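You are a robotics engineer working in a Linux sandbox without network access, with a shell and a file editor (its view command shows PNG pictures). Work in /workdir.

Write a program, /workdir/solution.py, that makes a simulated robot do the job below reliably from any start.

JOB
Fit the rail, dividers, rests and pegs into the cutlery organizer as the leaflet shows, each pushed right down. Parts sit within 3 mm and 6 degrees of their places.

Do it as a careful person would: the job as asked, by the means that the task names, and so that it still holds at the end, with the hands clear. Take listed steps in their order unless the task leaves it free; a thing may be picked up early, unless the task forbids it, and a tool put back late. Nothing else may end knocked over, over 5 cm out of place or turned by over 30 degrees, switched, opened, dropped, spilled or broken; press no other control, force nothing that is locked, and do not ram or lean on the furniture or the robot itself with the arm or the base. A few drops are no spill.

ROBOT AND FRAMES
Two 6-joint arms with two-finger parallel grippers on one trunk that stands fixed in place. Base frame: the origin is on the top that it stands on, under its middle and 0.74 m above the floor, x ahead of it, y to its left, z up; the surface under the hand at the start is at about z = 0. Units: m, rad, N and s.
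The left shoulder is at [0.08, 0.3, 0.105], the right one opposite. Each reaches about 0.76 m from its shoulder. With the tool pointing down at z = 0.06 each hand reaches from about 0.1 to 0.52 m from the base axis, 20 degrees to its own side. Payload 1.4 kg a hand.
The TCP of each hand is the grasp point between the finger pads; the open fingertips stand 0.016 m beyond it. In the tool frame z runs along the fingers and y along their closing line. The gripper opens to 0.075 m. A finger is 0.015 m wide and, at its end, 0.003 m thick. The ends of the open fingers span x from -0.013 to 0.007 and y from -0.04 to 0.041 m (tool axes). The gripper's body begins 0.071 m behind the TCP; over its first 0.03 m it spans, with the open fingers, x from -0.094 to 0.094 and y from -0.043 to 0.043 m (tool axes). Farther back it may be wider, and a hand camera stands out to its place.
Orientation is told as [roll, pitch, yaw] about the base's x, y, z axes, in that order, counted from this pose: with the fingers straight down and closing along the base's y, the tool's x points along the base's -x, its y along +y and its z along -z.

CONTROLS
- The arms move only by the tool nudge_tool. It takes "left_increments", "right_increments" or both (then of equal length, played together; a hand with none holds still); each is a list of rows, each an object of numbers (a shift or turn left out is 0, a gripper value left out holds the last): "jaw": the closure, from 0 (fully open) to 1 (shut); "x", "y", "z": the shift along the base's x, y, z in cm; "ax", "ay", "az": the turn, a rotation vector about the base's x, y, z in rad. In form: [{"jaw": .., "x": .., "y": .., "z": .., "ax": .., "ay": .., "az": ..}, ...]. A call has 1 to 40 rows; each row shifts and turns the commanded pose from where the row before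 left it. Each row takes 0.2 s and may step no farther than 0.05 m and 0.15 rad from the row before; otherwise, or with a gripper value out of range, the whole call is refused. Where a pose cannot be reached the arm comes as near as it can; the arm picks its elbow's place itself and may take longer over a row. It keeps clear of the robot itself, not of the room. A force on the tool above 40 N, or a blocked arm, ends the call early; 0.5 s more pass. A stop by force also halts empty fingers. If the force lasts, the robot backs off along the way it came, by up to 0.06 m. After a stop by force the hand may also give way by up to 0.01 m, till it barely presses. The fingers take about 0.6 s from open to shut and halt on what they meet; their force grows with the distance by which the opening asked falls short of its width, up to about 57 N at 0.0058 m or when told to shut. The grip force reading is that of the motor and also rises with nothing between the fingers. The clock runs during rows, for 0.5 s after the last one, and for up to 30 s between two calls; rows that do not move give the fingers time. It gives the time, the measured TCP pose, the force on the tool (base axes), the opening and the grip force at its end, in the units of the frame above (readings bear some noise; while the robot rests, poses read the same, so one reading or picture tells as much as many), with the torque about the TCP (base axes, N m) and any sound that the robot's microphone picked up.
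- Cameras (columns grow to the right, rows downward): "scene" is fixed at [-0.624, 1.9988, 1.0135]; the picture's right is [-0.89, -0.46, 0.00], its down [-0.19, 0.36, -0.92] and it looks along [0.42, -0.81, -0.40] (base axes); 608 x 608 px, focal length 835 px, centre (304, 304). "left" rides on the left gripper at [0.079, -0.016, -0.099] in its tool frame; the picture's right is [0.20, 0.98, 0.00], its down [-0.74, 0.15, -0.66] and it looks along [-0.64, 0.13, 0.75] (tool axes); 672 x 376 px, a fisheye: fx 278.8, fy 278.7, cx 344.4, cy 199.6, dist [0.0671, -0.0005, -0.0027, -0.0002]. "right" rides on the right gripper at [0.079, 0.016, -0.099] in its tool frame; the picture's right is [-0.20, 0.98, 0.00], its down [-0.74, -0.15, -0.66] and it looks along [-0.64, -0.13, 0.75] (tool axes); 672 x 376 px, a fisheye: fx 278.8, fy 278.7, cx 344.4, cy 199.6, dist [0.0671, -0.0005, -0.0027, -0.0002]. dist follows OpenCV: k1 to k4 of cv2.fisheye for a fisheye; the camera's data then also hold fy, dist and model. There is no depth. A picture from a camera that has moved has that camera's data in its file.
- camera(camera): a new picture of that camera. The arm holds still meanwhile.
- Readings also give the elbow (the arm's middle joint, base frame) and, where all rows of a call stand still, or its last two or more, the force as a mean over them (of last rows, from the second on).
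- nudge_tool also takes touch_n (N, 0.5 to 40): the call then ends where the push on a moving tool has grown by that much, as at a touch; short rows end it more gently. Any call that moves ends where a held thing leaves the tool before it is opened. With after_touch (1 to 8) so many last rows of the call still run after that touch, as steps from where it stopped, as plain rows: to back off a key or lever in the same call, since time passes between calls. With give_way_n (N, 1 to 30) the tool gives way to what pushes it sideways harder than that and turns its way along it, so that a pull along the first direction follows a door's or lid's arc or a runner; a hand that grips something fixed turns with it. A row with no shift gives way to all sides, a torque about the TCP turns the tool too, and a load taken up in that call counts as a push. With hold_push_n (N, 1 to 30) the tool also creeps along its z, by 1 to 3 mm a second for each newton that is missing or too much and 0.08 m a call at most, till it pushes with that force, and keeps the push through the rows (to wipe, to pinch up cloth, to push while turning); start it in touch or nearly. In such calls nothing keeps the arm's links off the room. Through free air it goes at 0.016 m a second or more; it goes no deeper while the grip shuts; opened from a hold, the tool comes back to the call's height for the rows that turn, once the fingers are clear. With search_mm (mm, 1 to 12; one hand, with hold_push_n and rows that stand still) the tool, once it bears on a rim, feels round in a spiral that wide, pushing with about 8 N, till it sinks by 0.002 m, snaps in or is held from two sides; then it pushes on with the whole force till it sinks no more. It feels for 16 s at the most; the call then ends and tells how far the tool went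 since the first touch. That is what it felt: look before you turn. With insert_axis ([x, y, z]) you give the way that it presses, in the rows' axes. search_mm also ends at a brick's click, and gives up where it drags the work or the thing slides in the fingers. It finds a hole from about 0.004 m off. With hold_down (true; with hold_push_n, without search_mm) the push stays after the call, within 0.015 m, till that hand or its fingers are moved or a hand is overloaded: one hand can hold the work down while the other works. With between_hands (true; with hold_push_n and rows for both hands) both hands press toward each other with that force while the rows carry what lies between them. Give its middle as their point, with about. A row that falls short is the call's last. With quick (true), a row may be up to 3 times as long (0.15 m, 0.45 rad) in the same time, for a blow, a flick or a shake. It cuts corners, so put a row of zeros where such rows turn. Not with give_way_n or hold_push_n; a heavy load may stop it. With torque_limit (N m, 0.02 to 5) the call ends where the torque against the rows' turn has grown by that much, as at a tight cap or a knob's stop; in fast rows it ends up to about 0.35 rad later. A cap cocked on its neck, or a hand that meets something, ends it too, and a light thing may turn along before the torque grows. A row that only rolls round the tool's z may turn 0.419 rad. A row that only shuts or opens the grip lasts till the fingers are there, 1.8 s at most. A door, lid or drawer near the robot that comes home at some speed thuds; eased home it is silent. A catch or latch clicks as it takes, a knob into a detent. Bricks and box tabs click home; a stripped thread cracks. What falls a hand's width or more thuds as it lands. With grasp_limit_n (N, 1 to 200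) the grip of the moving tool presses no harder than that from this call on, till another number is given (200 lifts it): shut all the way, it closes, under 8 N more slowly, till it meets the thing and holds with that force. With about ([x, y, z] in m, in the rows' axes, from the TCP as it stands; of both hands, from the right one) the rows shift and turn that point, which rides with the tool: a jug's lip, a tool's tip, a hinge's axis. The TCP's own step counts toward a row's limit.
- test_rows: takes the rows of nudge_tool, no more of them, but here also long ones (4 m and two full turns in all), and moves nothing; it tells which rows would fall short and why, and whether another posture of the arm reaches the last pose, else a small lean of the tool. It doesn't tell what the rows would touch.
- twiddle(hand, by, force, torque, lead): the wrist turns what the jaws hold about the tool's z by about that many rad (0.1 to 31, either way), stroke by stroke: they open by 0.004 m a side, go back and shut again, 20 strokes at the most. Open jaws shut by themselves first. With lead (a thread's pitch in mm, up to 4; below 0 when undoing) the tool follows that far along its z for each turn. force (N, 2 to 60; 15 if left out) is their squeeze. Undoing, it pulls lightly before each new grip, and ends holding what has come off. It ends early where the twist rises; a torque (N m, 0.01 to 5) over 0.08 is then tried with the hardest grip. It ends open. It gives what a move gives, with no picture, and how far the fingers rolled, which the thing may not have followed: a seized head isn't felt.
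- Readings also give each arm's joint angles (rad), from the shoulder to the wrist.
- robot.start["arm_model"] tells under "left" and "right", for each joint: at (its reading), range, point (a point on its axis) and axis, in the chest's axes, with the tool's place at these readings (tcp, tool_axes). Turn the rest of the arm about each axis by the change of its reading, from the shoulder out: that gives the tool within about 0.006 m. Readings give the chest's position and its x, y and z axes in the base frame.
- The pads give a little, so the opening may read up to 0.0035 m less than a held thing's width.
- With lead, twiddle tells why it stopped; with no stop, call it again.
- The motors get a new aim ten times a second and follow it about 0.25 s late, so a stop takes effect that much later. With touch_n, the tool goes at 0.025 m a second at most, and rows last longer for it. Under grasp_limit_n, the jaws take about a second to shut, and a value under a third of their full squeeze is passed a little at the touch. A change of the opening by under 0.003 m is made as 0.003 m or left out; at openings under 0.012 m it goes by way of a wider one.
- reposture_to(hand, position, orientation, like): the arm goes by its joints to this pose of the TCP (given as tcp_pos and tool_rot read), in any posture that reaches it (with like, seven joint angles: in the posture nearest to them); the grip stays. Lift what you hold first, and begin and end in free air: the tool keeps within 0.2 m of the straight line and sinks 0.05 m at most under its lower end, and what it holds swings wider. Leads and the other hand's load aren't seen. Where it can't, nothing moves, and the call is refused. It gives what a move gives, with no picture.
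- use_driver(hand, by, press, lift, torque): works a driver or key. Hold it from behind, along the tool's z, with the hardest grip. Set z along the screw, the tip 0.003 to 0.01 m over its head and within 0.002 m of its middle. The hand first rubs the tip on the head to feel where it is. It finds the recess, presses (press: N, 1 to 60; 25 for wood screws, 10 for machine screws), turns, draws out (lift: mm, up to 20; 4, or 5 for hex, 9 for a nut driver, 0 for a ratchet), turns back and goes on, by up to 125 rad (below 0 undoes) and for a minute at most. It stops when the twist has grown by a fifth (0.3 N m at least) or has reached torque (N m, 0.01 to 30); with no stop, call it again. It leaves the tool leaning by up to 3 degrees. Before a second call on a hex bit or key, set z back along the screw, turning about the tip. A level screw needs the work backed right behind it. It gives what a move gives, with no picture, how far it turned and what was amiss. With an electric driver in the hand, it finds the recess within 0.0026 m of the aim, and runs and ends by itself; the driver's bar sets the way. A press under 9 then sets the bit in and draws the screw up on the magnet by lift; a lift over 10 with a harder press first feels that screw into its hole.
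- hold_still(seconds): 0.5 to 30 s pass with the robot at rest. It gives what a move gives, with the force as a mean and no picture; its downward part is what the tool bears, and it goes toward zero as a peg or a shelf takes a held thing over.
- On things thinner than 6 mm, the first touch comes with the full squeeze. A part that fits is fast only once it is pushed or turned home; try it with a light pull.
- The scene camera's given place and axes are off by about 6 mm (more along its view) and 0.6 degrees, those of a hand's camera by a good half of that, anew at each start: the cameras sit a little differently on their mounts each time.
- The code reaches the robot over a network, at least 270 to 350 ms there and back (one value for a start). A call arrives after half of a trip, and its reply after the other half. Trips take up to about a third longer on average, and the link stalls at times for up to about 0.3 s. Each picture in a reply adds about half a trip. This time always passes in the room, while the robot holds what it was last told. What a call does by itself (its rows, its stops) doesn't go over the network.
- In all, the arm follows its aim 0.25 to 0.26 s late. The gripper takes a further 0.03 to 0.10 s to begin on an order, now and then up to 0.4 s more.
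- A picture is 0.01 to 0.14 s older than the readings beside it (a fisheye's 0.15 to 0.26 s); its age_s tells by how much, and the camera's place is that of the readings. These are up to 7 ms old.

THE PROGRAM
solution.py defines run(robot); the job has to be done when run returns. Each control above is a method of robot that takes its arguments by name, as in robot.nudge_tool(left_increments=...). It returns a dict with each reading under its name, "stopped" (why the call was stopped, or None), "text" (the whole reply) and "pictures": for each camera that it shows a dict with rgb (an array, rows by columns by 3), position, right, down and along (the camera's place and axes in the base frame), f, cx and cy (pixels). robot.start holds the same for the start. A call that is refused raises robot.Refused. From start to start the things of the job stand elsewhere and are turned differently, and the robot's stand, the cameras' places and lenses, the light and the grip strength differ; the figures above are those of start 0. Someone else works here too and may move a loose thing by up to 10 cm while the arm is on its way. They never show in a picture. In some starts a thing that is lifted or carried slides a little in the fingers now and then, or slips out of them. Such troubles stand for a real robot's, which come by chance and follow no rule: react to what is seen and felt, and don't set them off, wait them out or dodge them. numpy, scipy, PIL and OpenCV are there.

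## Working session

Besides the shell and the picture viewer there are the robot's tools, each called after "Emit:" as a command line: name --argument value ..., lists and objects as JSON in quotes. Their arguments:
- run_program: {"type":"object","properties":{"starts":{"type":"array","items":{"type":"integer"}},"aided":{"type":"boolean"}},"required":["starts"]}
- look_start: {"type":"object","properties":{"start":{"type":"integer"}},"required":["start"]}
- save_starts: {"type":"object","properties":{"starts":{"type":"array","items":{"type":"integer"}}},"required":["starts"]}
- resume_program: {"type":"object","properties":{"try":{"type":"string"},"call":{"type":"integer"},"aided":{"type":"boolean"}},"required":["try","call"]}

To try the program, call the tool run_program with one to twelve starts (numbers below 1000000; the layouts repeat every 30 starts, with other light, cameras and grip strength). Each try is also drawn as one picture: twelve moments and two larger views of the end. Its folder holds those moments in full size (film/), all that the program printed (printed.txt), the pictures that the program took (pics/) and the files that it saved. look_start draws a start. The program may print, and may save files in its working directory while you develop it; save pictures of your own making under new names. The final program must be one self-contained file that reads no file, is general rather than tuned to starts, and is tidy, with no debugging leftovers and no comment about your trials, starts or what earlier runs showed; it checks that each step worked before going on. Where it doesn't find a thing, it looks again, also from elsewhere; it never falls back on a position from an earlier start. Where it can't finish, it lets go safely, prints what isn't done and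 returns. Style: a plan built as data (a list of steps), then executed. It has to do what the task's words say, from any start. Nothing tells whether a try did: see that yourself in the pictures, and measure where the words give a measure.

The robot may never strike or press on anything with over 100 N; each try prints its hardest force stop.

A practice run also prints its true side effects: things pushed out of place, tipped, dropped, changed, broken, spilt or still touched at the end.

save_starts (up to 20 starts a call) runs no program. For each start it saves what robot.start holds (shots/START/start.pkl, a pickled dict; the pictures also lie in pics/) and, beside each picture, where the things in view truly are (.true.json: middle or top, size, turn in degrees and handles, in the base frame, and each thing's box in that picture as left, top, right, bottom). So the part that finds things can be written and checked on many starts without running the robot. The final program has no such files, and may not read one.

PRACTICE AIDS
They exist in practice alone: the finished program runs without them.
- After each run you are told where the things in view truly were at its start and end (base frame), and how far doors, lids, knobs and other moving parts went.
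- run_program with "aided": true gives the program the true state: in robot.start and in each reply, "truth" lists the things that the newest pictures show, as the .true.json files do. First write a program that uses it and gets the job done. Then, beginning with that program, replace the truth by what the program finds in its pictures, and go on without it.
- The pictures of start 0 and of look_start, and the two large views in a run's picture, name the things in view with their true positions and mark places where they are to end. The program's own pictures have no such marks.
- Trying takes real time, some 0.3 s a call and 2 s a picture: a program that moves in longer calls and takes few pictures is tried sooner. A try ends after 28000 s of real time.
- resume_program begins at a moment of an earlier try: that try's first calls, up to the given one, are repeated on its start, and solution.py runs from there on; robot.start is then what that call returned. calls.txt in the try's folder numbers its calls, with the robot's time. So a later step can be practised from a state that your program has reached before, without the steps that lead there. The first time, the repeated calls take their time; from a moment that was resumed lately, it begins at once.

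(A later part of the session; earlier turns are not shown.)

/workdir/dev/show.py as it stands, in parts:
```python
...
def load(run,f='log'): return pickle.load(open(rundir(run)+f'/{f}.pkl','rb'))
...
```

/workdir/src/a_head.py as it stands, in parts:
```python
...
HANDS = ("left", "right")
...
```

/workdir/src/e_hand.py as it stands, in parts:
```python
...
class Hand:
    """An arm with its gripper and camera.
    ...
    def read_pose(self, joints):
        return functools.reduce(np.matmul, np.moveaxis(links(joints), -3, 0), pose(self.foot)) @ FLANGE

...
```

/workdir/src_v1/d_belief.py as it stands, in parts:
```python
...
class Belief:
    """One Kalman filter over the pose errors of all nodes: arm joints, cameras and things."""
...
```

Emit:
run_program --starts '[9,12,26]' --aided true

```text
start 9: the program ran to its end; ended at 4094 s after 2548 calls; force stops 0; side effects: org peg2 is still touched; picture: runs/013_start9/film.png
truly, at the start (base frame, m): cutlery organizer middle [0.279, 0.29, 0.03], turned -95.0 degrees; cross rail middle [0.36, 0.68, 0.028], turned 0.0 degrees; long divider middle [0.305, 0.64, 0.028], turned 0.0 degrees; long divider middle [0.305, 0.6, 0.028], turned 0.0 degrees; long divider middle [0.305, 0.56, 0.028], turned 0.0 degrees; short divider middle [0.393, 0.015, 0.028], turned 0.0 degrees; short divider middle [0.393, -0.055, 0.028], turned 0.0 degrees; dish peg middle [0.26, 0.035, 0.043], turned -90.0 degrees; dish peg middle [0.26, -0.02, 0.043], turned -90.0 degrees; dish peg middle [0.26, -0.075, 0.043], turned -90.0 degrees; dish peg middle [0.315, 0.035, 0.043], turned -90.0 degrees; dish peg middle [0.315, -0.02, 0.043], turned -90.0 degrees; dish peg middle [0.315, -0.075, 0.043],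 turned -90.0 degrees; cutlery rest middle [0.2, 0.04, 0.025], turned -90.0 degrees; cutlery rest middle [0.093, -0.027, 0.02], turned 159.0 degrees; cutlery rest middle [0.202, -0.169, 0.02], turned -28.0 degrees
truly, at the end (base frame, m): cutlery organizer middle [0.279, 0.29, 0.03], turned -95.0 degrees; cross rail middle [0.34, 0.285, 0.037], turned -95.0 degrees; long divider middle [0.279, 0.296, 0.037], turned -5.0 degrees; long divider middle [0.283, 0.354, 0.037], turned -5.0 degrees; long divider middle [0.288, 0.412, 0.037], turned -5.0 degrees; short divider middle [0.361, 0.227, 0.037], turned -5.0 degrees; dish peg middle [0.308, 0.222, 0.043], turned -3.0 degrees; dish peg middle [0.268, 0.268, 0.043], turned -94.0 degrees; dish peg middle [0.222, 0.271, 0.053], turned -76.0 degrees; dish peg middle [0.305, 0.177, 0.043], turned -19.0 degrees; dish peg middle [0.258, 0.137, 0.043], turned -95.0 degrees; dish peg middle [0.315, -0.075, 0.043], turned -90.0 degrees; cutlery rest middle [0.296, 0.382, 0.025], turned 86.0 degrees; cutlery rest middle [0.292, 0.325, 0.025], turned -94.0 degrees; cutlery rest middle [0.3, 0.441, 0.025], turned 85.0 degrees; leaflet middle [0.575, 0.394, 0.133], turned -81.0 degrees
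4 p244] thread gate 10 shake 2.5 read [-3.2 -0.6  9.  -3.2 -0.6  9. ] F[ 1.1 -0.9  9.2] JAM
[2548 t4094 p244] TROUBLE in insert the peg won't go in
[2548 t4094 p244] TROUBLE in put the peg won't go in
Traceback (most recent call last):
  File "solution.py", line 1747, in run
    try: _run(Spy(robot))
         ~~~~^^^^^^^^^^^^
  File "solution.py", line 1667, in run
    Job(robot).do(PLAN)
    ~~~~~~~~~~~~~^^^^^^
  File "solution.py", line 1661, in do
    self.fit(step)
    ~~~~~~~~^^^^^^
  File "solution.py", line 1712, in g
    try: return f(s,*a,**k)
                ~^^^^^^^^^^
  File "solution.py", line 1640, in fit
    self.back_off()
    ~~~~~~~~~~~~~^^
  File "solution.py", line 1738, in back
    if STATE['troubles']>LIMIT: raise RuntimeError('development limit')
                                ^^^^^^^^^^^^^^^^^^^^^^^^^^^^^^^^^^^^^^^
RuntimeError: development limit
Traceback (most recent call last):
  File "solution.py", line 1747, in run
    try: _run(Spy(robot))
         ~~~~^^^^^^^^^^^^
  File "solution.py", line 1667, in run
    Job(robot).do(PLAN)
    ~~~~~~~~~~~~~^^^^^^
  File "solution.py", line 1661, in do
    self.fit(step)
    ~~~~~~~~^^^^^^
  File "solution.py", line 1712, in g
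    try: return f(s,*a,**k)
                ~^^^^^^^^^^
  File "solution.py", line 1640, in fit
    self.back_off()
    ~~~~~~~~~~~~~^^
  File "solution.py", line 1738, in back
    if STATE['troubles']>LIMIT: raise RuntimeError('development limit')
                                ^^^^^^^^^^^^^^^^^^^^^^^^^^^^^^^^^^^^^^^
RuntimeError: development limit

END organizer [278.6 287.6  29.5] yaw -95.2 tilt 0.1
END rack [309.  617.5  10.4] yaw -0.8 tilt 0.0
END board [302.2 -22.4  10.4] yaw -0.4 tilt 0.1
END rail [340.3 281.9  37.2] yaw -95.2 tilt 0.0
END long divider [290.6 408.8  37.2] yaw -5.3 tilt 0.1
END long divider [284.1 351.1  37.2] yaw -5.3 tilt 0.1
END long divider [279.5 293.4  37.2] yaw -5.3 tilt 0.1
END short divider [355.3 161.6  37.2] yaw -5.4 tilt 0.1
END short divider [360.7 223.5  37.2] yaw -5.4 tilt 0.1
END peg [221.4 269.   57.2] yaw 9.7 tilt 0.4
END peg [267.9 265.4  48.2] yaw -5.2 tilt 0.1
END peg [308.  218.5  48.1] yaw 84.8 tilt 0.1
END peg [311.8 -77.4  48.7] yaw -0.4 tilt 0.1
END peg [256.4 134.5  48.2] yaw -5.2 tilt 0.1
END peg [304.  173.9  48.1] yaw 69.8 tilt 0.1
END rest [297.2 379.6  30.1] yaw -95.5 tilt 0.1
END rest [292.1 322.   30.1] yaw -95.9 tilt 0.1
END rest [302.5 438.5  30.1] yaw -96.1 tilt 0.1
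cpu 67 pictures 245 calls 2548 t 4093.5

start 12: the program ran to its end; ended at 4165 s after 2753 calls; force stops 0; side effects: org short0 is still touched; picture: runs/013_start12/film.png
truly, at the start (base frame, m): cutlery organizer middle [0.316, 0.219, 0.03], turned -85.0 degrees; cross rail middle [0.36, 0.58, 0.028], turned 0.0 degrees; long divider middle [0.305, 0.54, 0.028], turned 0.0 degrees; long divider middle [0.305, 0.5, 0.028], turned 0.0 degrees; long divider middle [0.305, 0.46, 0.028], turned 0.0 degrees; short divider middle [0.393, -0.085, 0.028], turned 0.0 degrees; short divider middle [0.393, -0.155, 0.028], turned 0.0 degrees; dish peg middle [0.26, -0.065, 0.043], turned -90.0 degrees; dish peg middle [0.26, -0.12, 0.043], turned -90.0 degrees; dish peg middle [0.26, -0.175, 0.043], turned -90.0 degrees; dish peg middle [0.315, -0.065, 0.043], turned -90.0 degrees; dish peg middle [0.315, -0.12, 0.043], turned -90.0 degrees; dish peg middle [0.315, -0.175, 0.043], turned -90.0 degrees; cutlery rest middle [0.196, -0.004, 0.009], turned -20.0 degrees; cutlery rest middle [0.163, -0.103, 0.02], turned 83.0 degrees; cutlery rest middle [0.277, -0.266, 0.02], turned 160.0 degrees
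truly, at the end (base frame, m): cutlery organizer middle [0.316, 0.219, 0.03], turned -85.0 degrees; cross rail middle [0.378, 0.224, 0.037], turned -85.0 degrees; long divider middle [0.312, 0.283, 0.037], turned 4.0 degrees; long divider middle [0.307, 0.34, 0.037], turned 4.0 degrees; long divider middle [0.316, 0.225, 0.037], turned 4.0 degrees; short divider middle [0.401, 0.17, 0.198], turned 5.0 degrees; short divider middle [0.393, -0.155, 0.028], turned 0.0 degrees; dish peg middle [0.26, -0.065, 0.043], turned -90.0 degrees; dish peg middle [0.26, -0.12, 0.043], turned -90.0 degrees; dish peg middle [0.26, -0.175, 0.043], turned -90.0 degrees; dish peg middle [0.315, -0.065, 0.043], turned -90.0 degrees; dish peg middle [0.315, -0.12, 0.043], turned -90.0 degrees; dish peg middle [0.315, -0.175, 0.043], turned -90.0 degrees; cutlery rest middle [0.196, -0.004, 0.009], turned -20.0 degrees; cutlery rest middle [0.163, -0.103, 0.02], turned 83.0 degrees; cutlery rest middle [0.277, -0.266, 0.02], turned 160.0 degrees
[ -3.2   1.6 158.7  -3.2   2.  158.8] F[-3.4  1.  -2.7] JAM
[2753 t4164 p189] TROUBLE in insert the short divider won't go in
[2753 t4164 p189] TROUBLE in put the short divider won't go in
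Traceback (most recent call last):
  File "solution.py", line 1747, in run
    try: _run(Spy(robot))
         ~~~~^^^^^^^^^^^^
  File "solution.py", line 1667, in run
    Job(robot).do(PLAN)
    ~~~~~~~~~~~~~^^^^^^
  File "solution.py", line 1661, in do
    self.fit(step)
    ~~~~~~~~^^^^^^
  File "solution.py", line 1712, in g
    try: return f(s,*a,**k)
                ~^^^^^^^^^^
  File "solution.py", line 1640, in fit
    self.back_off()
    ~~~~~~~~~~~~~^^
  File "solution.py", line 1738, in back
    if STATE['troubles']>LIMIT: raise RuntimeError('development limit')
                                ^^^^^^^^^^^^^^^^^^^^^^^^^^^^^^^^^^^^^^^
RuntimeError: development limit
Traceback (most recent call last):
  File "solution.py", line 1747, in run
    try: _run(Spy(robot))
         ~~~~^^^^^^^^^^^^
  File "solution.py", line 1667, in run
    Job(robot).do(PLAN)
    ~~~~~~~~~~~~~^^^^^^
  File "solution.py", line 1661, in do
    self.fit(step)
    ~~~~~~~~^^^^^^
  File "solution.py", line 1712, in g
    try: return f(s,*a,**k)
                ~^^^^^^^^^^
  File "solution.py", line 1640, in fit
    self.back_off()
    ~~~~~~~~~~~~~^^
  File "solution.py", line 1738, in back
    if STATE['troubles']>LIMIT: raise RuntimeError('development limit')
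                                ^^^^^^^^^^^^^^^^^^^^^^^^^^^^^^^^^^^^^^^
RuntimeError: development limit

END organizer [322.5 221.3  29.4] yaw -85.4 tilt 0.1
END rack [309.6 523.6  10.4] yaw 0.0 tilt 0.0
END board [ 311.1 -118.    10.4] yaw 0.1 tilt 0.0
END rail [384.2 226.4  37.2] yaw -85.4 tilt 0.1
END long divider [322.5 227.3  37.2] yaw 4.3 tilt 0.0
END long divider [312.5 342.7  37.3] yaw 4.4 tilt 0.1
END long divider [317.4 284.9  37.2] yaw 4.3 tilt 0.1
END short divider [ 399.2 -152.9   28. ] yaw 0.1 tilt 0.0
END short divider [410.8 173.7 195.8] yaw 4.9 tilt 0.2
END peg [ 266.2 -173.    48.6] yaw 0.1 tilt 0.0
END peg [ 266.1 -118.    48.6] yaw 0.1 tilt 0.0
END peg [266.1 -63.   48.6] yaw 0.1 tilt 0.0
END peg [ 321.2 -173.    48.6] yaw 0.1 tilt 0.0
END peg [ 321.1 -118.    48.6] yaw 0.1 tilt 0.0
END peg [321.1 -63.   48.6] yaw 0.1 tilt 0.0
END rest [ 166.5 -102.3   24.9] yaw 82.5 tilt 0.0
END rest [202.    1.9   8.9] yaw 160.2 tilt 90.0
END rest [ 280.2 -267.    24.9] yaw 159.9 tilt 0.0
cpu 58 pictures 190 calls 2753 t 4164.5

start 26: the program ran to its end; ended at 2128 s after 1291 calls; force stops 0; side effects: none; picture: runs/013_start26/film.png
truly, at the start (base frame, m): cutlery organizer middle [0.331, 0.18, 0.03], turned -89.0 degrees; cross rail middle [0.36, 0.53, 0.028], turned 0.0 degrees; long divider middle [0.305, 0.49, 0.028], turned 0.0 degrees; long divider middle [0.305, 0.45, 0.028], turned 0.0 degrees; long divider middle [0.305, 0.41, 0.028], turned 0.0 degrees; short divider middle [0.393, -0.135, 0.028], turned 0.0 degrees; short divider middle [0.393, -0.205, 0.028], turned 0.0 degrees; dish peg middle [0.26, -0.115, 0.043], turned -90.0 degrees; dish peg middle [0.26, -0.17, 0.043], turned -90.0 degrees; dish peg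 middle [0.26, -0.225, 0.043], turned -90.0 degrees; dish peg middle [0.315, -0.115, 0.043], turned -90.0 degrees; dish peg middle [0.315, -0.17, 0.043], turned -90.0 degrees; dish peg middle [0.315, -0.225, 0.043], turned -90.0 degrees; cutlery rest middle [0.124, -0.032, 0.02], turned -59.0 degrees; cutlery rest middle [0.122, -0.138, 0.02], turned 151.0 degrees; cutlery rest middle [0.146, -0.252, 0.02], turned 64.0 degrees
truly, at the end (base frame, m): cutlery organizer middle [0.331, 0.18, 0.03], turned -89.0 degrees; cross rail middle [0.393, 0.18, 0.037], turned -89.0 degrees; long divider middle [0.329, 0.301, 0.037], turned 1.0 degrees; long divider middle [0.33, 0.244, 0.037], turned 1.0 degrees; long divider middle [0.331, 0.186, 0.037], turned 1.0 degrees; short divider middle [0.418, 0.125, 0.037], turned 1.0 degrees; short divider middle [0.42, 0.063, 0.037], turned 1.0 degrees; dish peg middle [0.368, 0.114, 0.043], turned 2.0 degrees; dish peg middle [0.324, 0.157, 0.043], turned -103.0 degrees; dish peg middle [0.281, 0.025, 0.043], turned -58.0 degrees; dish peg middle [0.369, 0.069, 0.043], turned -45.0 degrees; dish peg middle [0.325, 0.025, 0.043], turned -58.0 degrees; dish peg middle [0.28, 0.157, 0.043], turned 16.0 degrees; cutlery rest middle [0.34, 0.273, 0.025], turned -89.0 degrees; cutlery rest middle [0.339, 0.332, 0.025], turned -90.0 degrees; cutlery rest middle [0.341, 0.215, 0.025], turned -89.0 degrees
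 fit peg 0.69 n68 c0 [ 0.   0.1 -0.1 -0.1  0.  -0. ]  
[1213 t2009 p169] watch [ 0.2 -1.1 85.9  0.2 -1.1 85.9] F[-1.8 -3.8 -1.7] w16.5
[1219 t2019 p170]    fit organizer 0.76 n900 c1 [-0.1 -0.2  0.3  0.   0.1 -0.1]  
[1219 t2019 p170]    fit peg 0.55 n58 c0 [ 0.  0. -0. -0.  0.  0.]  
[1219 t2019 p170] watch [ 0.4  0.2 14.   0.4  0.2 14. ] F[2.3 2.1 0.9] w16.5
[1219 t2019 p170] sink read [ 0.4  0.2 14.   0.4  0.2 14. ] F[2.3 2.1 0.9]
[1240 t2052 p170] sink read [-0.5 -0.1  8.8 -0.5 -0.1  8.8] F[-0.5 -0.5  0.1]
[1240 t2052 p170] thread gate 10 shake 1.0 read [-0.5 -0.1  8.8 -0.5 -0.1  8.8] F[-0.5 -0.5  0.1] JAM
[1242 t2053 p171]    fit organizer 0.77 n900 c0 [-0.  -0.2 -0.1 -0.   0.   0.1]  
[1242 t2053 p171]    fit peg 0.53 n59 c0 [ 0.  0. -0. -0. -0. -0.]  
[1242 t2053 p171] watch [-0.2  0.1 15.8 -0.2  0.1 15.8] F[ 0.9 -0.2 -0.8] w16.5
[1243 t2055 p171] sink read [-0.8 -0.2 14.8 -0.8 -0.2 14.8] F[0.9 1.7 0.1]
[1264 t2087 p171] sink read [-0.5 -0.4 -0.8 -0.5 -0.4 -0.8] F[0.  1.6 3.9]
[1264 t2087 p171] thread gate 10 shake 1.4 read [-0.5 -0.4 -0.8 -0.5 -0.4 -0.8] F[0.  1.6 3.9] ok
[1284 t2113 p171] sink read [ 0.  -0.2 -0.8  0.  -0.2 -0.8] F[-0.9 -0.7  3.6]
[1286 t2114 p172]    fit organizer 0.75 n900 c7 [ 0.3  1.6  0.4  0.   0.1 -0.3]  
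[1286 t2114 p172]    fit peg 0.46 n36 c0 [-0.  0.  0.  0.  0.  0.]  
[1286 t2114 p172] watch [-0.2 -0.2  0.4 -0.2 -0.2  0.4] F[-1.3 -1.8 -0.7] w16.5
[1289 t2119 p173]    fit organizer 0.74 n900 c1 [-0.4 -0.4 -0.1 -0.1  0.1  0. ]  
[1289 t2119 p173]    fit peg 0.57 n135 c0 [ 0.1  0.1 -0.   0.   0.   0. ]  
END organizer [342.2 172.8  29.6] yaw -90.2 tilt 0.0
END rack [321.4 464.5  10.4] yaw -1.1 tilt 0.1
END board [ 308.6 -176.8   10.3] yaw -1.1 tilt 0.1
END rail [404.2 172.4  37.3] yaw -90.3 tilt 0.1
END long divider [342.  178.8  37.3] yaw -0.4 tilt 0.0
END long divider [342.2 236.9  37.4] yaw -0.4 tilt 0.0
END long divider [342.3 294.7  37.4] yaw -0.3 tilt 0.1
END short divider [429.   54.   37.2] yaw 0.0 tilt 0.1
END short divider [429.1 116.3  37.3] yaw -0.2 tilt 0.2
END peg [289.   18.6  48.1] yaw 29.8 tilt 0.1
END peg [334.4 149.9  48.2] yaw -15.2 tilt 0.1
END peg [378.3 106.5  48.2] yaw 89.8 tilt 0.1
END peg [289.8 151.3  48.2] yaw 104.8 tilt 0.0
END peg [333.2  18.7  48.1] yaw 29.8 tilt 0.1
END peg [377.9  61.7  48.1] yaw 44.8 tilt 0.1
END rest [353.6 325.3  30.3] yaw -91.6 tilt 0.0
END rest [352.9 208.1  30.2] yaw -90.3 tilt 0.0
END rest [353.3 265.6  30.3] yaw 89.9 tilt 0.1
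cpu 53 pictures 174 calls 1291 t 2127.7
```

```bash
cd /workdir; grep -v "   fit \|footprint" runs/013_start12/printed.txt | awk '/short divider 1/{p=1} p' | head -60 | cut -c1-170
```

```text
[375 t611 p54] fit =========== short divider 1
[375 t611 p54] plan 
[375 t611 p54] pick short divider left cost 11.8 at [392.9 -83.2   6. ] tool [-7.2  0.  35. ] tilt 0.35
[385 t626 p58] pick done, slid [-0.5 -3.4 -0.3 -1.3  0.5  0.3] w5.1
[385 t626 p58] put 
[385 t626 p58] destination 0 organizer [414.4 172.1  15.1]
[386 t630 p58] insert organizer [414.4 172.1  15.1]
[387 t630 p59] watch [ 0.8 -0.7 75.   0.8 -0.7 75. ] F[ 3.3 -1.6  0.7] w5.1
[390 t635 p60] watch [-0.3  0.1 48.7 -0.3  0.1 48.7] F[ 1.  -0.8  0.3] w5.1
[390 t635 p60] sink read [-0.3  0.1 48.7 -0.3  0.1 48.7] F[ 1.  -0.8  0.3]
[411 t666 p60] sink read [ 1.5  0.2 42.9  1.5  0.1 42.8] F[-0.2 -0.3  0. ]
[411 t666 p60] thread gate 44 shake 1.0 read [ 1.5  0.2 42.9  1.5  0.1 42.8] F[-0.2 -0.3  0. ] JAM
[413 t668 p61] watch [ 1.7  0.5 49.1  1.7  0.5 49.1] F[-0.5  0.5 -2.1] w5.1
[418 t675 p61] sink read [ 0.8  0.3 47.7  0.8  0.6 47.7] F[0.7 0.6 1.1]
[439 t707 p61] sink read [ 0.   0.2 34.2  0.  -0.3 34.4] F[-1.2  0.4  0.6]
[440 t707 p62] watch [-0.4  0.2 34.  -0.4 -0.2 34.1] F[-1.2  0.4  0.6] w5.1
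[440 t707 p62] thread gate 44 shake 1.4 read [-0.4  0.2 34.  -0.4 -0.2 34.1] F[-1.2  0.4  0.6] ok
[460 t732 p62] sink read [-0.7 -0.6 32.5 -0.7 -1.  32.5] F[ 0.3 -0.7  1.6]
[481 t764 p62] sink read [ 1.6  0.5 20.1  1.6  0.8 20.3] F[0.7 0.1 4.1]
[481 t764 p62] thread gate 22 shake 1.4 read [ 1.6  0.5 20.1  1.6  0.8 20.3] F[0.7 0.1 4.1] JAM
[483 t765 p63] watch [ 1.5  0.5 26.9  1.5  0.8 27. ] F[-1.6  0.2 -1. ] w5.1
[486 t770 p63] sink read [-0.5  0.1 25.7 -0.5  0.1 25.4] F[ 0.5  1.9 -0.2]
[507 t802 p63] sink read [ 1.8  1.  21.   1.8  0.5 21.3] F[ 0.4 -0.6  4.7]
[507 t802 p63] thread gate 22 shake 1.8 read [ 1.8  1.  21.   1.8  0.5 21.3] F[ 0.4 -0.6  4.7] JAM
[509 t804 p64] watch [ 1.9  0.9 48.2  1.9  0.6 48.3] F[ 1.7  0.1 -2.1] w5.1
[512 t809 p64] sink read [-0.4 -0.3 48.1 -0.4 -0.3 47.9] F[ 0.3 -0.4  1.3]
[520 t826 p64] sink read [ 0.3  0.6 31.2  0.3  1.  30.8] F[ 0.7 -0.3  0.3]
[521 t826 p65] watch [ 0.7  0.5 31.6  0.7  1.  31.2] F[ 0.7 -0.3  0.3] w5.1
[521 t826 p65] thread gate 44 shake 2.2 read [ 0.7  0.5 31.6  0.7  1.  31.2] F[ 0.7 -0.3  0.3] ok
[524 t831 p65] sink read [ 1.1  0.2 25.7  1.1  0.8 25.3] F[0.2 0.4 0.8]
[526 t840 p65] sink read [ 1.1  0.9 20.5  1.1  0.9 21.3] F[ 3.6 -1.1  8.7]
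[526 t840 p65] thread gate 22 shake 2.2 read [ 1.1  0.9 20.5  1.1  0.9 21.3] F[ 3.6 -1.1  8.7] JAM
[528 t842 p66] watch [ 0.5  0.8 26.5  0.5  0.7 27. ] F[-1.2  0.  -2. ] w5.1
[532 t848 p66] sink read [-0.3  0.3 26.8 -0.3  0.1 26.7] F[-2.8  1.1 -2.3]
[536 t860 p66] sink read [-1.8 -0.6 20.2 -1.8 -0.4 19.7] F[ 1.3 -0.5  7.4]
[536 t860 p66] thread gate 22 shake 2.5 read [-1.8 -0.6 20.2 -1.8 -0.4 19.7] F[ 1.3 -0.5  7.4] JAM
[538 t862 p67] watch [-1.3 -1.  27.2 -1.3 -0.9 26.6] F[-1.2  0.3 -1.1] w5.1
[540 t866 p67] sink read [-0.4  0.3 26.8 -0.4  0.5 26.6] F[ 0.  -0.7  0.3]
[562 t900 p67] sink read [ 2.7  0.  19.5  2.7  0.4 20. ] F[ 0.4 -1.3  0.6]
[562 t900 p67] thread gate 22 shake 2.5 read [ 2.7  0.  19.5  2.7  0.4 20. ] F[ 0.4 -1.3  0.6] JAM
[564 t902 p68] watch [ 4.9 -0.5 51.3  4.8 -0.1 52.6] F[-1.1 -0.1 -1.9] w5.1
[566 t904 p69] watch [ 0.1  0.3 48.8  0.1  0.4 48.8] F[ 3.4 -1.3  0.7] w5.1
[566 t904 p69] sink read [ 0.1  0.3 48.8  0.1  0.4 48.8] F[ 3.4 -1.3  0.7]
[588 t940 p69] sink read [-0.8  0.9 41.5 -0.8  0.6 41. ] F[ 0.2 -0.3  0.8]
[588 t940 p69] thread gate 44 shake 2.5 read [-0.8  0.9 41.5 -0.8  0.6 41. ] F[ 0.2 -0.3  0.8] JAM
[590 t941 p70] watch [ 0.4 -0.4 51.5  0.4 -0.9 51.3] F[-0.8  0.3 -2.7] w5.1
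[594 t947 p70] sink read [ 0.3 -0.1 48.1  0.3 -0.2 48.2] F[ 2.9 -0.9  0. ]
[616 t982 p70] sink read [ 1.7 -0.4 47.4  1.7 -0.2 47.9] F[ 1.8 -1.1 -0.9]
[616 t982 p70] thread gate 44 shake 2.5 read [ 1.7 -0.4 47.4  1.7 -0.2 47.9] F[ 1.8 -1.1 -0.9] JAM
[616 t982 p70] TROUBLE in insert the short divider won't go in
[616 t982 p70] TROUBLE in put the short divider won't go in
[616 t982 p70] back_off 
[617 t984 p70] put 
[617 t984 p70] destination 0 organizer [414.4 172.   15.1]
[618 t985 p70] insert organizer [414.4 172.   15.1]
[619 t985 p71] watch [ 2.4 -2.1 78.1  2.4 -2.1 78.3] F[-2.7  0.3 -0.3] w5.1
[622 t989 p72] watch [-0.3  0.7 47.7 -0.3  0.8 47.6] F[ 3.  -0.6  0.9] w5.1
[622 t989 p72] sink read [-0.3  0.7 47.7 -0.3  0.8 47.6] F[ 3.  -0.6  0.9]
[643 t1020 p72] sink read [ 1.2  0.3 57.   1.2 -0.3 57. ] F[ 0.8 -0.6 -0.9]
[643 t1020 p72] thread gate 44 shake 1.0 read [ 1.2  0.3 57.   1.2 -0.3 57. ] F[ 0.8 -0.6 -0.9] JAM
```

```bash
cd /workdir; grep -v "   fit \|footprint" runs/013_start9/printed.txt | awk '/= peg 5/{p=1} p' | head -50 | cut -c1-170; for s in 9 12 26; do echo $s; grep -c JAM runs/013_start$s/printed.txt; grep "TROUBLE\|REJECT" runs/013_start$s/printed.txt | head -12| cut -c1-150; done
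```

```text
[890 t1479 p138] fit =========== peg 5
[890 t1479 p138] plan 
[890 t1479 p138] pick peg left cost 6.7 at [255.4 -77.7  15.9] tool [ 0.  0. 52.] tilt 0.30
[900 t1495 p141] pick done, slid [ 0.2  0.2 -0.1  0.  -0.1 -0.2] w16.7
[900 t1495 p141] put 
[900 t1495 p141] destination 0 organizer [223.9 269.9  15.3]
[901 t1500 p141] insert organizer [223.9 269.9  15.3]
[902 t1500 p142] watch [ 0.3 -0.9 84.5  0.3 -0.9 84.5] F[ 1.  -0.8  1.6] w16.7
[908 t1509 p143] watch [-0.7 -0.5 13.9 -0.7 -0.5 13.9] F[1.8 0.2 0.2] w16.7
[909 t1512 p143] sink read [ 0.1 -0.5 13.9  0.1 -0.5 13.9] F[-0.9  0.6  0.4]
[911 t1519 p143] sink read [-1.9  1.1  9.2 -1.9  1.1  9.2] F[0.1 2.  9.3]
[911 t1519 p143] thread gate 10 shake 1.0 read [-1.9  1.1  9.2 -1.9  1.1  9.2] F[0.1 2.  9.3] JAM
[913 t1520 p144] watch [ 0.5  0.9 15.8  0.5  0.9 15.8] F[-1.  -0.4 -1. ] w16.7
[916 t1526 p144] sink read [ 0.7  0.3 13.8  0.7  0.3 13.8] F[-1.1  0.  -1.3]
[917 t1532 p144] sink read [-1.2 -0.4  8.8 -1.2 -0.4  8.8] F[-0.5 -0.5 13.4]
[917 t1532 p144] thread gate 10 shake 1.4 read [-1.2 -0.4  8.8 -1.2 -0.4  8.8] F[-0.5 -0.5 13.4] JAM
[919 t1534 p145] watch [-0.9 -1.1 14.  -0.9 -1.1 14. ] F[-0.5 -0.7 -2. ] w16.7
[920 t1536 p145] sink read [ 0.1 -0.1 13.7  0.1 -0.1 13.7] F[-1.4 -0.3 -1.1]
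[921 t1544 p145] sink read [-1.4 -0.3  9.4 -1.4 -0.3  9.4] F[-1.5 -0.4 13.1]
[921 t1544 p145] thread gate 10 shake 1.8 read [-1.4 -0.3  9.4 -1.4 -0.3  9.4] F[-1.5 -0.4 13.1] JAM
[923 t1546 p146] watch [-0.6 -0.4 58.  -0.6 -0.4 58. ] F[-1.5 -0.1 -2.2] w16.7
[926 t1551 p147] watch [-0.2 -0.4 14.  -0.2 -0.4 14. ] F[ 0.1 -0.4  1.4] w16.7
[926 t1551 p147] sink read [-0.2 -0.4 14.  -0.2 -0.4 14. ] F[ 0.1 -0.4  1.4]
[927 t1560 p147] sink read [-1.   1.9  9.1 -1.   1.9  9.1] F[-1.7  0.8  9.1]
[927 t1560 p147] thread gate 10 shake 2.2 read [-1.   1.9  9.1 -1.   1.9  9.1] F[-1.7  0.8  9.1] JAM
[929 t1562 p148] watch [ 1.1  3.  14.   1.1  3.  14. ] F[-0.3 -0.2  0.7] w16.7
[932 t1565 p149] watch [-0.4  0.5 14.2 -0.4  0.5 14.2] F[1.3 1.1 0.7] w16.7
[932 t1565 p149] sink read [-0.4  0.5 14.2 -0.4  0.5 14.2] F[1.3 1.1 0.7]
[935 t1577 p149] sink read [-2.1 -1.2  9.1 -2.1 -1.2  9.1] F[-1.3  1.  13.4]
[935 t1577 p149] thread gate 10 shake 2.5 read [-2.1 -1.2  9.1 -2.1 -1.2  9.1] F[-1.3  1.  13.4] JAM
[937 t1579 p150] watch [ 0.4 -1.2 14.3  0.4 -1.2 14.3] F[ 1.5 -0.4  1.1] w16.7
[939 t1582 p150] sink read [-0.1  0.6 14.  -0.1  0.6 14. ] F[0.7 0.  1.7]
[942 t1594 p150] sink read [-2.7 -2.   9.4 -2.7 -2.   9.4] F[1.  0.4 8.3]
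[942 t1594 p150] thread gate 10 shake 2.5 read [-2.7 -2.   9.4 -2.7 -2.   9.4] F[1.  0.4 8.3] JAM
[944 t1596 p151] watch [-1.2 -1.3 60.4 -1.2 -1.3 60.4] F[-1.1 -1.3 -1.8] w16.7
[947 t1601 p152] watch [-0.4 -0.2 13.7 -0.4 -0.2 13.7] F[-0.7 -1.   0.5] w16.7
[947 t1601 p152] sink read [-0.4 -0.2 13.7 -0.4 -0.2 13.7] F[-0.7 -1.   0.5]
[969 t1637 p152] sink read [-0.3  1.9 10.  -0.3  1.9 10. ] F[0.9 1.7 0.1]
[969 t1637 p152] thread gate 10 shake 2.5 read [-0.3  1.9 10.  -0.3  1.9 10. ] F[0.9 1.7 0.1] JAM
[971 t1638 p153] watch [ 0.6  2.6 16.7  0.6  2.6 16.7] F[-0.2 -0.3 -2.2] w16.7
[975 t1643 p154] watch [-0.2 -0.2 14.4 -0.2 -0.2 14.4] F[ 2.  -0.2  1.1] w16.7
[975 t1643 p154] sink read [-0.2 -0.2 14.4 -0.2 -0.2 14.4] F[ 2.  -0.2  1.1]
[997 t1679 p154] sink read [0.3 0.2 9.5 0.3 0.2 9.5] F[ 1.2  0.4 -0.7]
[997 t1679 p154] thread gate 10 shake 2.5 read [0.3 0.2 9.5 0.3 0.2 9.5] F[ 1.2  0.4 -0.7] JAM
[997 t1679 p154] TROUBLE in insert the peg won't go in
[997 t1679 p154] TROUBLE in put the peg won't go in
[997 t1679 p154] back_off 
[998 t1681 p154] put 
[998 t1681 p154] destination 0 organizer [224.  269.9  15.3]
[999 t1683 p154] insert organizer [224.  269.9  15.3]
9
72
[481 t778 p70] TROUBLE in insert the short divider won't go right down
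[481 t778 p70] TROUBLE in put the short divider won't go right down
[652 t1027 p83]    fit rest 0.00 n0 c0 [ 0.  0.  0. -0.  0. -0.]  REJECT
[721 t1156 p94]    fit rest 0.87 n21 c0 [-0. -0.  0. -0. -0. -0.]  REJECT
[778 t1274 p108]    fit rest 0.84 n19 c0 [-0. -0.  0.  0. -0.  0.]  REJECT
[997 t1679 p154] TROUBLE in insert the peg won't go in
[997 t1679 p154] TROUBLE in put the peg won't go in
[1220 t2024 p167] TROUBLE in insert the peg won't go in
[1220 t2024 p167] TROUBLE in put the peg won't go in
[1444 t2369 p180] TROUBLE in insert the peg won't go in
[1444 t2369 p180] TROUBLE in put the peg won't go in
[1650 t2695 p192] TROUBLE in insert the peg won't go in
12
72
[616 t982 p70] TROUBLE in insert the short divider won't go in
[616 t982 p70] TROUBLE in put the short divider won't go in
[831 t1301 p84] TROUBLE in insert the short divider won't go in
[831 t1301 p84] TROUBLE in put the short divider won't go in
[968 t1503 p94] TROUBLE in insert the left arm was stopped: out of reach
[968 t1503 p94] TROUBLE in put the left arm was stopped: out of reach
[1178 t1829 p106] TROUBLE in insert the short divider won't go in
[1178 t1829 p106] TROUBLE in put the short divider won't go in
[1431 t2203 p121] TROUBLE in insert the short divider won't go in
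[1431 t2203 p121] TROUBLE in put the short divider won't go in
[1723 t2640 p137] TROUBLE in insert the short divider won't go in
[1723 t2640 p137] TROUBLE in put the short divider won't go in
26
13
[520 t908 p93]    fit rest 0.68 n19 c2 [-0.1  0.   0.1 -0.  -0.  -0. ]  REJECT
[545 t945 p94]    fit rest 0.73 n17 c1 [-0.1  0.   0.1 -0.   0.  -0. ]  REJECT
[570 t983 p95]    fit rest 0.89 n18 c1 [-0.   0.   0.1 -0.   0.  -0. ]  REJECT
[602 t1033 p97]    fit rest 0.82 n16 c1 [-0.1  0.   0.1 -0.  -0.  -0. ]  REJECT
[606 t1045 p98]    fit rest 0.60 n17 c2 [-0.1  0.   0.1 -0.  -0.  -0. ]  REJECT
[612 t1060 p99]    fit rest 0.67 n17 c1 [-0.1  0.   0.1 -0.  -0.  -0. ]  REJECT
[650 t1116 p100]    fit rest 0.00 n0 c0 [-0.  0. -0. -0.  0. -0.]  REJECT
[669 t1153 p106]    fit rest 0.66 n16 c1 [-0.   0.   0.1  0.  -0.1  0. ]  REJECT
[712 t1213 p107]    fit rest 0.00 n0 c0 [ 0.  0.  0. -0.  0. -0.]  REJECT
[762 t1322 p121]    fit rest 0.90 n15 c1 [ 0.  -0.   0.1  0.  -0.  -0. ]  REJECT
[790 t1364 p122]    fit rest 0.88 n20 c2 [ 0.  -0.   0.2  0.  -0.1  0. ]  REJECT
[834 t1425 p123]    fit rest 0.89 n15 c1 [-0.1  0.  -0.1  0.  -0.  -0. ]  REJECT
```

```bash
cd /workdir/dev; cat plot.py; cat > m1.py <<'E'
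from show import *
M=load(sys.argv[1],'moves')
a,b=int(sys.argv[2]),int(sys.argv[3])
np.set_printoptions(precision=1,suppress=True,linewidth=200)
class R: start=pickle.load(open('/workdir/shots/0/start.pkl','rb'))
H={n:Hand(R,Belief(),n) for n in HANDS}
for m in M:
    if a<=m['call']<=b:
        h=H[m['hand']]; A=h.read_pose(m['aim']); J=h.read_pose(m['joints'])
        print(m['call'],m['hand'][0],len(m['path']),'lag',(m['aim']-m['joints'])*1000,'moved',(m['joints']-m['before'])*1000,'aim',A[:3,3]*1000,'at',J[:3,3]*1000,'F',m['force'])
E
python3 m1.py 013_12 386 442
```

```text
import cv2,numpy as np
def scatter(series,title='',w=420,h=280,lim=None):
    im=np.full((h,w,3),255,np.uint8); X=np.concatenate([s[0] for s in series]); Y=np.concatenate([s[1] for s in series])
    x0,x1,y0,y1=lim or (X.min(),X.max(),Y.min(),Y.max())
    f=lambda x,y:(int(35+(x-x0)/(x1-x0+1e-9)*(w-45)),int(h-20-(y-y0)/(y1-y0+1e-9)*(h-40)))
    def ticks(a,b):
        st=10**np.floor(np.log10((b-a)/3+1e-9)); st*=1 if (b-a)/st<8 else 2 if (b-a)/st<16 else 5
        return np.arange(np.ceil(a/st),b/st)*st
    for x in ticks(x0,x1): cv2.line(im,f(x,y0),f(x,y1),(215,)*3 if abs(x)>1e-9 else (120,)*3); cv2.putText(im,'%g'%round(x,4),(f(x,y0)[0]-8,h-5),0,0.35,(0,0,0))
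    for y in ticks(y0,y1): cv2.line(im,f(x0,y),f(x1,y),(215,)*3 if abs(y)>1e-9 else (120,)*3); cv2.putText(im,'%g'%round(y,4),(2,f(x0,y)[1]+3),0,0.35,(0,0,0))
    for s,c in zip(series,[(200,0,0),(0,0,220),(0,150,0),(0,140,220),(150,0,150)]):
        for x,y in zip(*s): cv2.circle(im,f(x,y),1,c,-1)
    cv2.putText(im,title,(40,13),0,0.45,(0,0,0)); return im
386 l 12 lag [  1.7 -12.9  19.7 -13.8  -5.8  -3. ] moved [ 510. -689.  965. -294. -136. -426.] aim [399.3 170.5 121.5] at [400.8 170.2 122.1] F [ 3.3 -1.6  0.7]
388 l 4 lag [  4.2 -10.4  19.9 -17.1  -7.2  -4.3] moved [   1.   -6.  111. -106.   -4.    0.] aim [398.2 171.4  94.6] at [399.  170.6  96.1] F [ 3.1 -1.6  1.6]
389 l 1 lag [  4.1  -8.5  20.3 -17.8  -8.2  -5.5] moved [ 2.  0.  0. -2.  0.  0.] aim [398.9 171.8  93.9] at [399.8 171.1  96.1] F [ 1.  -0.8  0.3]
391 l 24 lag [ -0.1 -10.5  28.3 -22.5  -2.9  -0.3] moved [  5.   6.  14. -21.  -7.  -5.] aim [399.2 171.7  87.1] at [401.2 171.4  90.7] F [-2.3 -0.1 -0.3]
392 l 1 lag [ -0.1 -10.7  26.3 -20.3  -2.9  -0.3] moved [0. 0. 0. 0. 0. 0.] aim [399.2 171.7  87.7] at [401.2 171.4  90.7] F [-1.2  0.2 -0.5]
393 l 1 lag [ -0.1 -10.7  26.3 -20.3  -2.9  -0.3] moved [0. 0. 0. 0. 0. 0.] aim [399.2 171.7  87.7] at [401.2 171.4  90.7] F [-1.5  0.1 -0.3]
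394 l 1 lag [ -0.1 -10.7  26.3 -20.3  -2.9  -0.3] moved [0. 0. 0. 0. 0. 0.] aim [399.2 171.7  87.7] at [401.2 171.4  90.7] F [-1.4  0.3  0.3]
395 l 1 lag [ -0.1 -10.7  26.3 -20.3  -2.9  -0.3] moved [0. 0. 0. 0. 0. 0.] aim [399.2 171.7  87.7] at [401.2 171.4  90.7] F [-0.5  0.2  0.5]
396 l 1 lag [ -0.1 -11.7  26.3 -20.3  -2.9  -0.3] moved [0. 1. 0. 0. 0. 0.] aim [399.2 171.7  87.7] at [401.2 171.5  90.4] F [-1.8  0.1 -0.1]
397 l 1 lag [ -0.1 -11.6  27.5 -21.6  -2.9  -0.3] moved [0. 0. 0. 0. 0. 0.] aim [399.2 171.7  87.3] at [401.2 171.5  90.4] F [-1.   0.2  1. ]
398 l 1 lag [ -0.1 -11.6  27.5 -21.6  -2.9  -0.3] moved [0. 0. 0. 0. 0. 0.] aim [399.2 171.7  87.3] at [401.2 171.5  90.4] F [-1.3  0.1  0. ]
399 l 1 lag [ -0.1 -11.6  27.5 -21.6  -2.9  -0.3] moved [0. 0. 0. 0. 0. 0.] aim [399.2 171.7  87.3] at [401.2 171.5  90.4] F [-0.9  0.3  0.2]
400 l 1 lag [ -0.1 -11.6  27.5 -20.6  -2.9  -0.3] moved [ 0.  0.  0. -1.  0.  0.] aim [399.2 171.7  87.3] at [401.5 171.4  90.4] F [-1.7  0.7  0.5]
401 l 1 lag [ -0.1 -11.6  27.4 -20.5  -2.9  -0.3] moved [0. 0. 0. 0. 0. 0.] aim [399.2 171.7  87.4] at [401.5 171.4  90.4] F [-1.   0.1  0.6]
402 l 1 lag [ -0.1 -11.6  27.4 -20.5  -2.9  -0.3] moved [0. 0. 0. 0. 0. 0.] aim [399.2 171.7  87.4] at [401.5 171.4  90.4] F [-1.7  0.5 -0.3]
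403 l 1 lag [ -0.1 -11.6  27.4 -20.5  -2.9  -0.3] moved [0. 0. 0. 0. 0. 0.] aim [399.2 171.7  87.4] at [401.5 171.4  90.4] F [ 0.1  1.  -0.6]
404 l 1 lag [ -0.1 -11.6  27.4 -20.5  -2.9  -0.3] moved [0. 0. 0. 0. 0. 0.] aim [399.2 171.7  87.4] at [401.5 171.4  90.4] F [-0.9  0.8 -0.5]
405 l 1 lag [ -0.1 -11.6  27.4 -20.5  -2.9  -0.3] moved [0. 0. 0. 0. 0. 0.] aim [399.2 171.7  87.4] at [401.5 171.4  90.4] F [-0.8  0.5 -0.1]
406 l 1 lag [ -0.1 -11.6  27.4 -20.5  -2.9  -0.3] moved [0. 0. 0. 0. 0. 0.] aim [399.2 171.7  87.4] at [401.5 171.4  90.4] F [-0.9  0.2  0.4]
407 l 1 lag [ -0.1 -11.6  27.4 -20.5  -2.9  -0.3] moved [0. 0. 0. 0. 0. 0.] aim [399.2 171.7  87.4] at [401.5 171.4  90.4] F [-0.5 -0.3  0.3]
408 l 1 lag [ -0.1 -11.6  27.4 -20.6  -2.9  -0.3] moved [0. 0. 0. 0. 0. 0.] aim [399.2 171.7  87.4] at [401.5 171.4  90.4] F [-1.2  0.2 -0.7]
409 l 1 lag [ -0.1 -11.6  27.4 -20.6  -2.9  -0.3] moved [0. 0. 0. 0. 0. 0.] aim [399.2 171.7  87.4] at [401.5 171.4  90.4] F [-0.4  0.7  0.5]
410 l 1 lag [ -0.1 -11.6  27.4 -20.6  -2.9  -0.3] moved [0. 0. 0. 0. 0. 0.] aim [399.2 171.7  87.4] at [401.5 171.4  90.4] F [0.  0.3 0.3]
411 l 1 lag [ -0.1 -11.6  27.4 -20.6  -2.9  -0.3] moved [0. 0. 0. 0. 0. 0.] aim [399.2 171.7  87.4] at [401.5 171.4  90.4] F [-0.2 -0.3  0. ]
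412 l 2 lag [  0.  -13.5  16.8  -9.   -2.9  -0.3] moved [  0.  -1. -22.  24.   0.   0.] aim [399.3 171.7  96.5] at [401.4 171.4  96.2] F [-0.5  0.5 -2.1]
414 l 1 lag [ -1.7 -10.   17.4 -12.4   1.8   4.5] moved [-3. -6.  7.  0.  0.  0.] aim [397.9 171.   95.3] at [399.4 171.   96.4] F [ 2.2 -0.5  0.6]
415 l 1 lag [ -5.1  -9.   18.  -15.4   5.8   8.6] moved [2. 2. 0. 0. 0. 0.] aim [398.5 170.7  94.2] at [399.6 171.6  95.7] F [-0.2  0.4 -0.8]
416 l 1 lag [ -2.1  -8.1  18.4 -15.9   4.1   4. ] moved [-6.  0.  0. -2.  5.  8.] aim [398.7 170.   93.8] at [399.6 169.9  95.7] F [-0.1  0.3 -1.2]
417 l 1 lag [ -1.5  -7.4  18.8 -13.3   2.8   0.2] moved [ 2.  0.  0. -3.  0.  0.] aim [399.  170.8  93.5] at [400.6 170.3  95.8] F [-1.9  0.7  0.3]
418 l 1 lag [ -3.   -8.8  18.1 -11.1   1.6  -2.1] moved [ 2.  2.  1.  0.  0. -1.] aim [398.4 171.2  93.1] at [400.5 171.1  94.8] F [0.7 0.6 1.1]
419 l 28 lag [ 2.6 -7.8 12.6 -9.4 -3.3  3.1] moved [ -7.   0.  28. -25.   4.  -7.] aim [397.8 170.7  87.2] at [398.6 170.2  87.7] F [-0.4 -0.2 -1.5]
420 l 1 lag [  0.6  -6.8  17.2 -11.9  -3.3   3.2] moved [ 2.  0.  4. -7.  0.  0.] aim [397.8 170.7  84.7] at [399.4 170.6  86.8] F [-1.6  0.4  0.1]
421 l 1 lag [  2.6  -6.4  17.3 -12.5  -3.3   3.2] moved [-2.  0.  3. -3.  0.  0.] aim [397.8 170.7  83.8] at [399.1 170.   86. ] F [0.7 0.2 1.3]
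422 l 1 lag [  2.6  -6.   15.9 -11.4  -3.3   3.2] moved [ 0.  0.  4. -4.  0.  0.] aim [397.7 170.7  83. ] at [399. 170.  85.] F [-0.8  0.5  1.4]
423 l 1 lag [  0.6  -5.6  16.3 -10.3  -3.3   3.2] moved [ 2.  0.  3. -5.  0.  0.] aim [397.7 170.7  82. ] at [399.6 170.5  84.3] F [0.4 0.1 1.4]
424 l 1 lag [  0.6  -5.2  18.7 -13.   -3.3   3.2] moved [0. 0. 0. 0. 0. 0.] aim [397.7 170.7  81.3] at [399.6 170.5  84.3] F [0.3 0.3 0.4]
425 l 1 lag [  0.6  -5.2  18.7 -13.   -3.3   3.2] moved [0. 0. 0. 0. 0. 0.] aim [397.7 170.7  81.3] at [399.6 170.5  84.3] F [ 1.1 -0.2  2. ]
426 l 1 lag [  0.6  -5.2  18.7 -13.   -3.3   3.2] moved [0. 0. 0. 0. 0. 0.] aim [397.7 170.7  81.3] at [399.6 170.5  84.3] F [ 1.2 -0.3  0.7]
427 l 1 lag [  0.6  -5.2  18.7 -13.   -3.3   3.2] moved [0. 0. 0. 0. 0. 0.] aim [397.7 170.7  81.3] at [399.6 170.5  84.3] F [-0.7  0.2  0.5]
428 l 1 lag [  0.6  -5.2  16.7 -13.   -3.3   3.2] moved [0. 0. 2. 0. 0. 0.] aim [397.7 170.7  81.3] at [399.1 170.7  83.8] F [ 0.2 -0.6  0.9]
429 l 1 lag [  0.5  -7.   16.6 -12.1  -3.3   3.2] moved [ 0.  2.  2. -3.  0.  0.] aim [397.7 170.7  80.8] at [399.2 170.7  82.6] F [-1.9  0.3  0.2]
430 l 1 lag [ 0.5 -4.4 15.5 -9.7 -3.3  3.2] moved [ 0. -2.  5. -7.  0.  0.] aim [397.7 170.7  79.6] at [399.6 170.6  82.1] F [ 1.6 -0.1  1. ]
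431 l 1 lag [  0.5  -6.1  17.2 -11.6  -3.3   3.2] moved [0. 2. 0. 0. 0. 0.] aim [397.7 170.7  79.1] at [399.5 170.6  81.4] F [-1.4 -0.1  1.1]
432 l 1 lag [  0.5  -5.8  19.5 -14.3  -3.3   3.2] moved [0. 0. 0. 0. 0. 0.] aim [397.7 170.7  78.4] at [399.5 170.6  81.4] F [0.  0.3 0.8]
433 l 1 lag [  0.5  -5.8  19.5 -14.3  -3.3   3.2] moved [0. 0. 0. 0. 0. 0.] aim [397.7 170.7  78.4] at [399.5 170.6  81.4] F [-0.7  0.7  0.7]
434 l 1 lag [  0.5  -5.8  19.5 -14.3  -3.3   3.2] moved [0. 0. 0. 0. 0. 0.] aim [397.7 170.7  78.4] at [399.5 170.6  81.4] F [-1.3  0.5  1.2]
435 l 1 lag [  0.5  -5.8  19.5 -14.3  -3.3   3.2] moved [0. 0. 0. 0. 0. 0.] aim [397.7 170.7  78.4] at [399.5 170.6  81.4] F [-0.1  0.9  0.7]
436 l 1 lag [  0.5  -5.8  19.5 -14.3  -3.3   3.2] moved [0. 0. 0. 0. 0. 0.] aim [397.7 170.7  78.4] at [399.5 170.6  81.4] F [-1.9  0.9 -0.2]
437 l 1 lag [  0.5  -5.8  19.6 -14.3  -3.3   3.2] moved [0. 0. 0. 0. 0. 0.] aim [397.7 170.7  78.4] at [399.5 170.6  81.4] F [-1.   0.3 -0.2]
438 l 1 lag [  0.5  -5.8  19.6 -14.3  -3.3   3.2] moved [0. 0. 0. 0. 0. 0.] aim [397.7 170.7  78.4] at [399.5 170.6  81.4] F [-0.8  0.1  0.7]
439 l 1 lag [  0.5  -5.8  19.6 -14.3  -3.3   3.2] moved [0. 0. 0. 0. 0. 0.] aim [397.7 170.7  78.4] at [399.5 170.6  81.4] F [-1.2  0.4  0.6]
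441 l 1 lag [  0.5  -5.8  19.6 -14.3  -3.3   3.2] moved [0. 0. 0. 0. 0. 0.] aim [397.7 170.7  78.4] at [399.5 170.6  81.4] F [-0.7  1.2 -0.2]
442 l 1 lag [  0.5  -5.8  19.6 -14.3  -3.3   3.2] moved [0. 0. 0. 0. 0. 0.] aim [397.7 170.7  78.4] at [399.5 170.6  81.4] F [0.  0.2 0.1]
```

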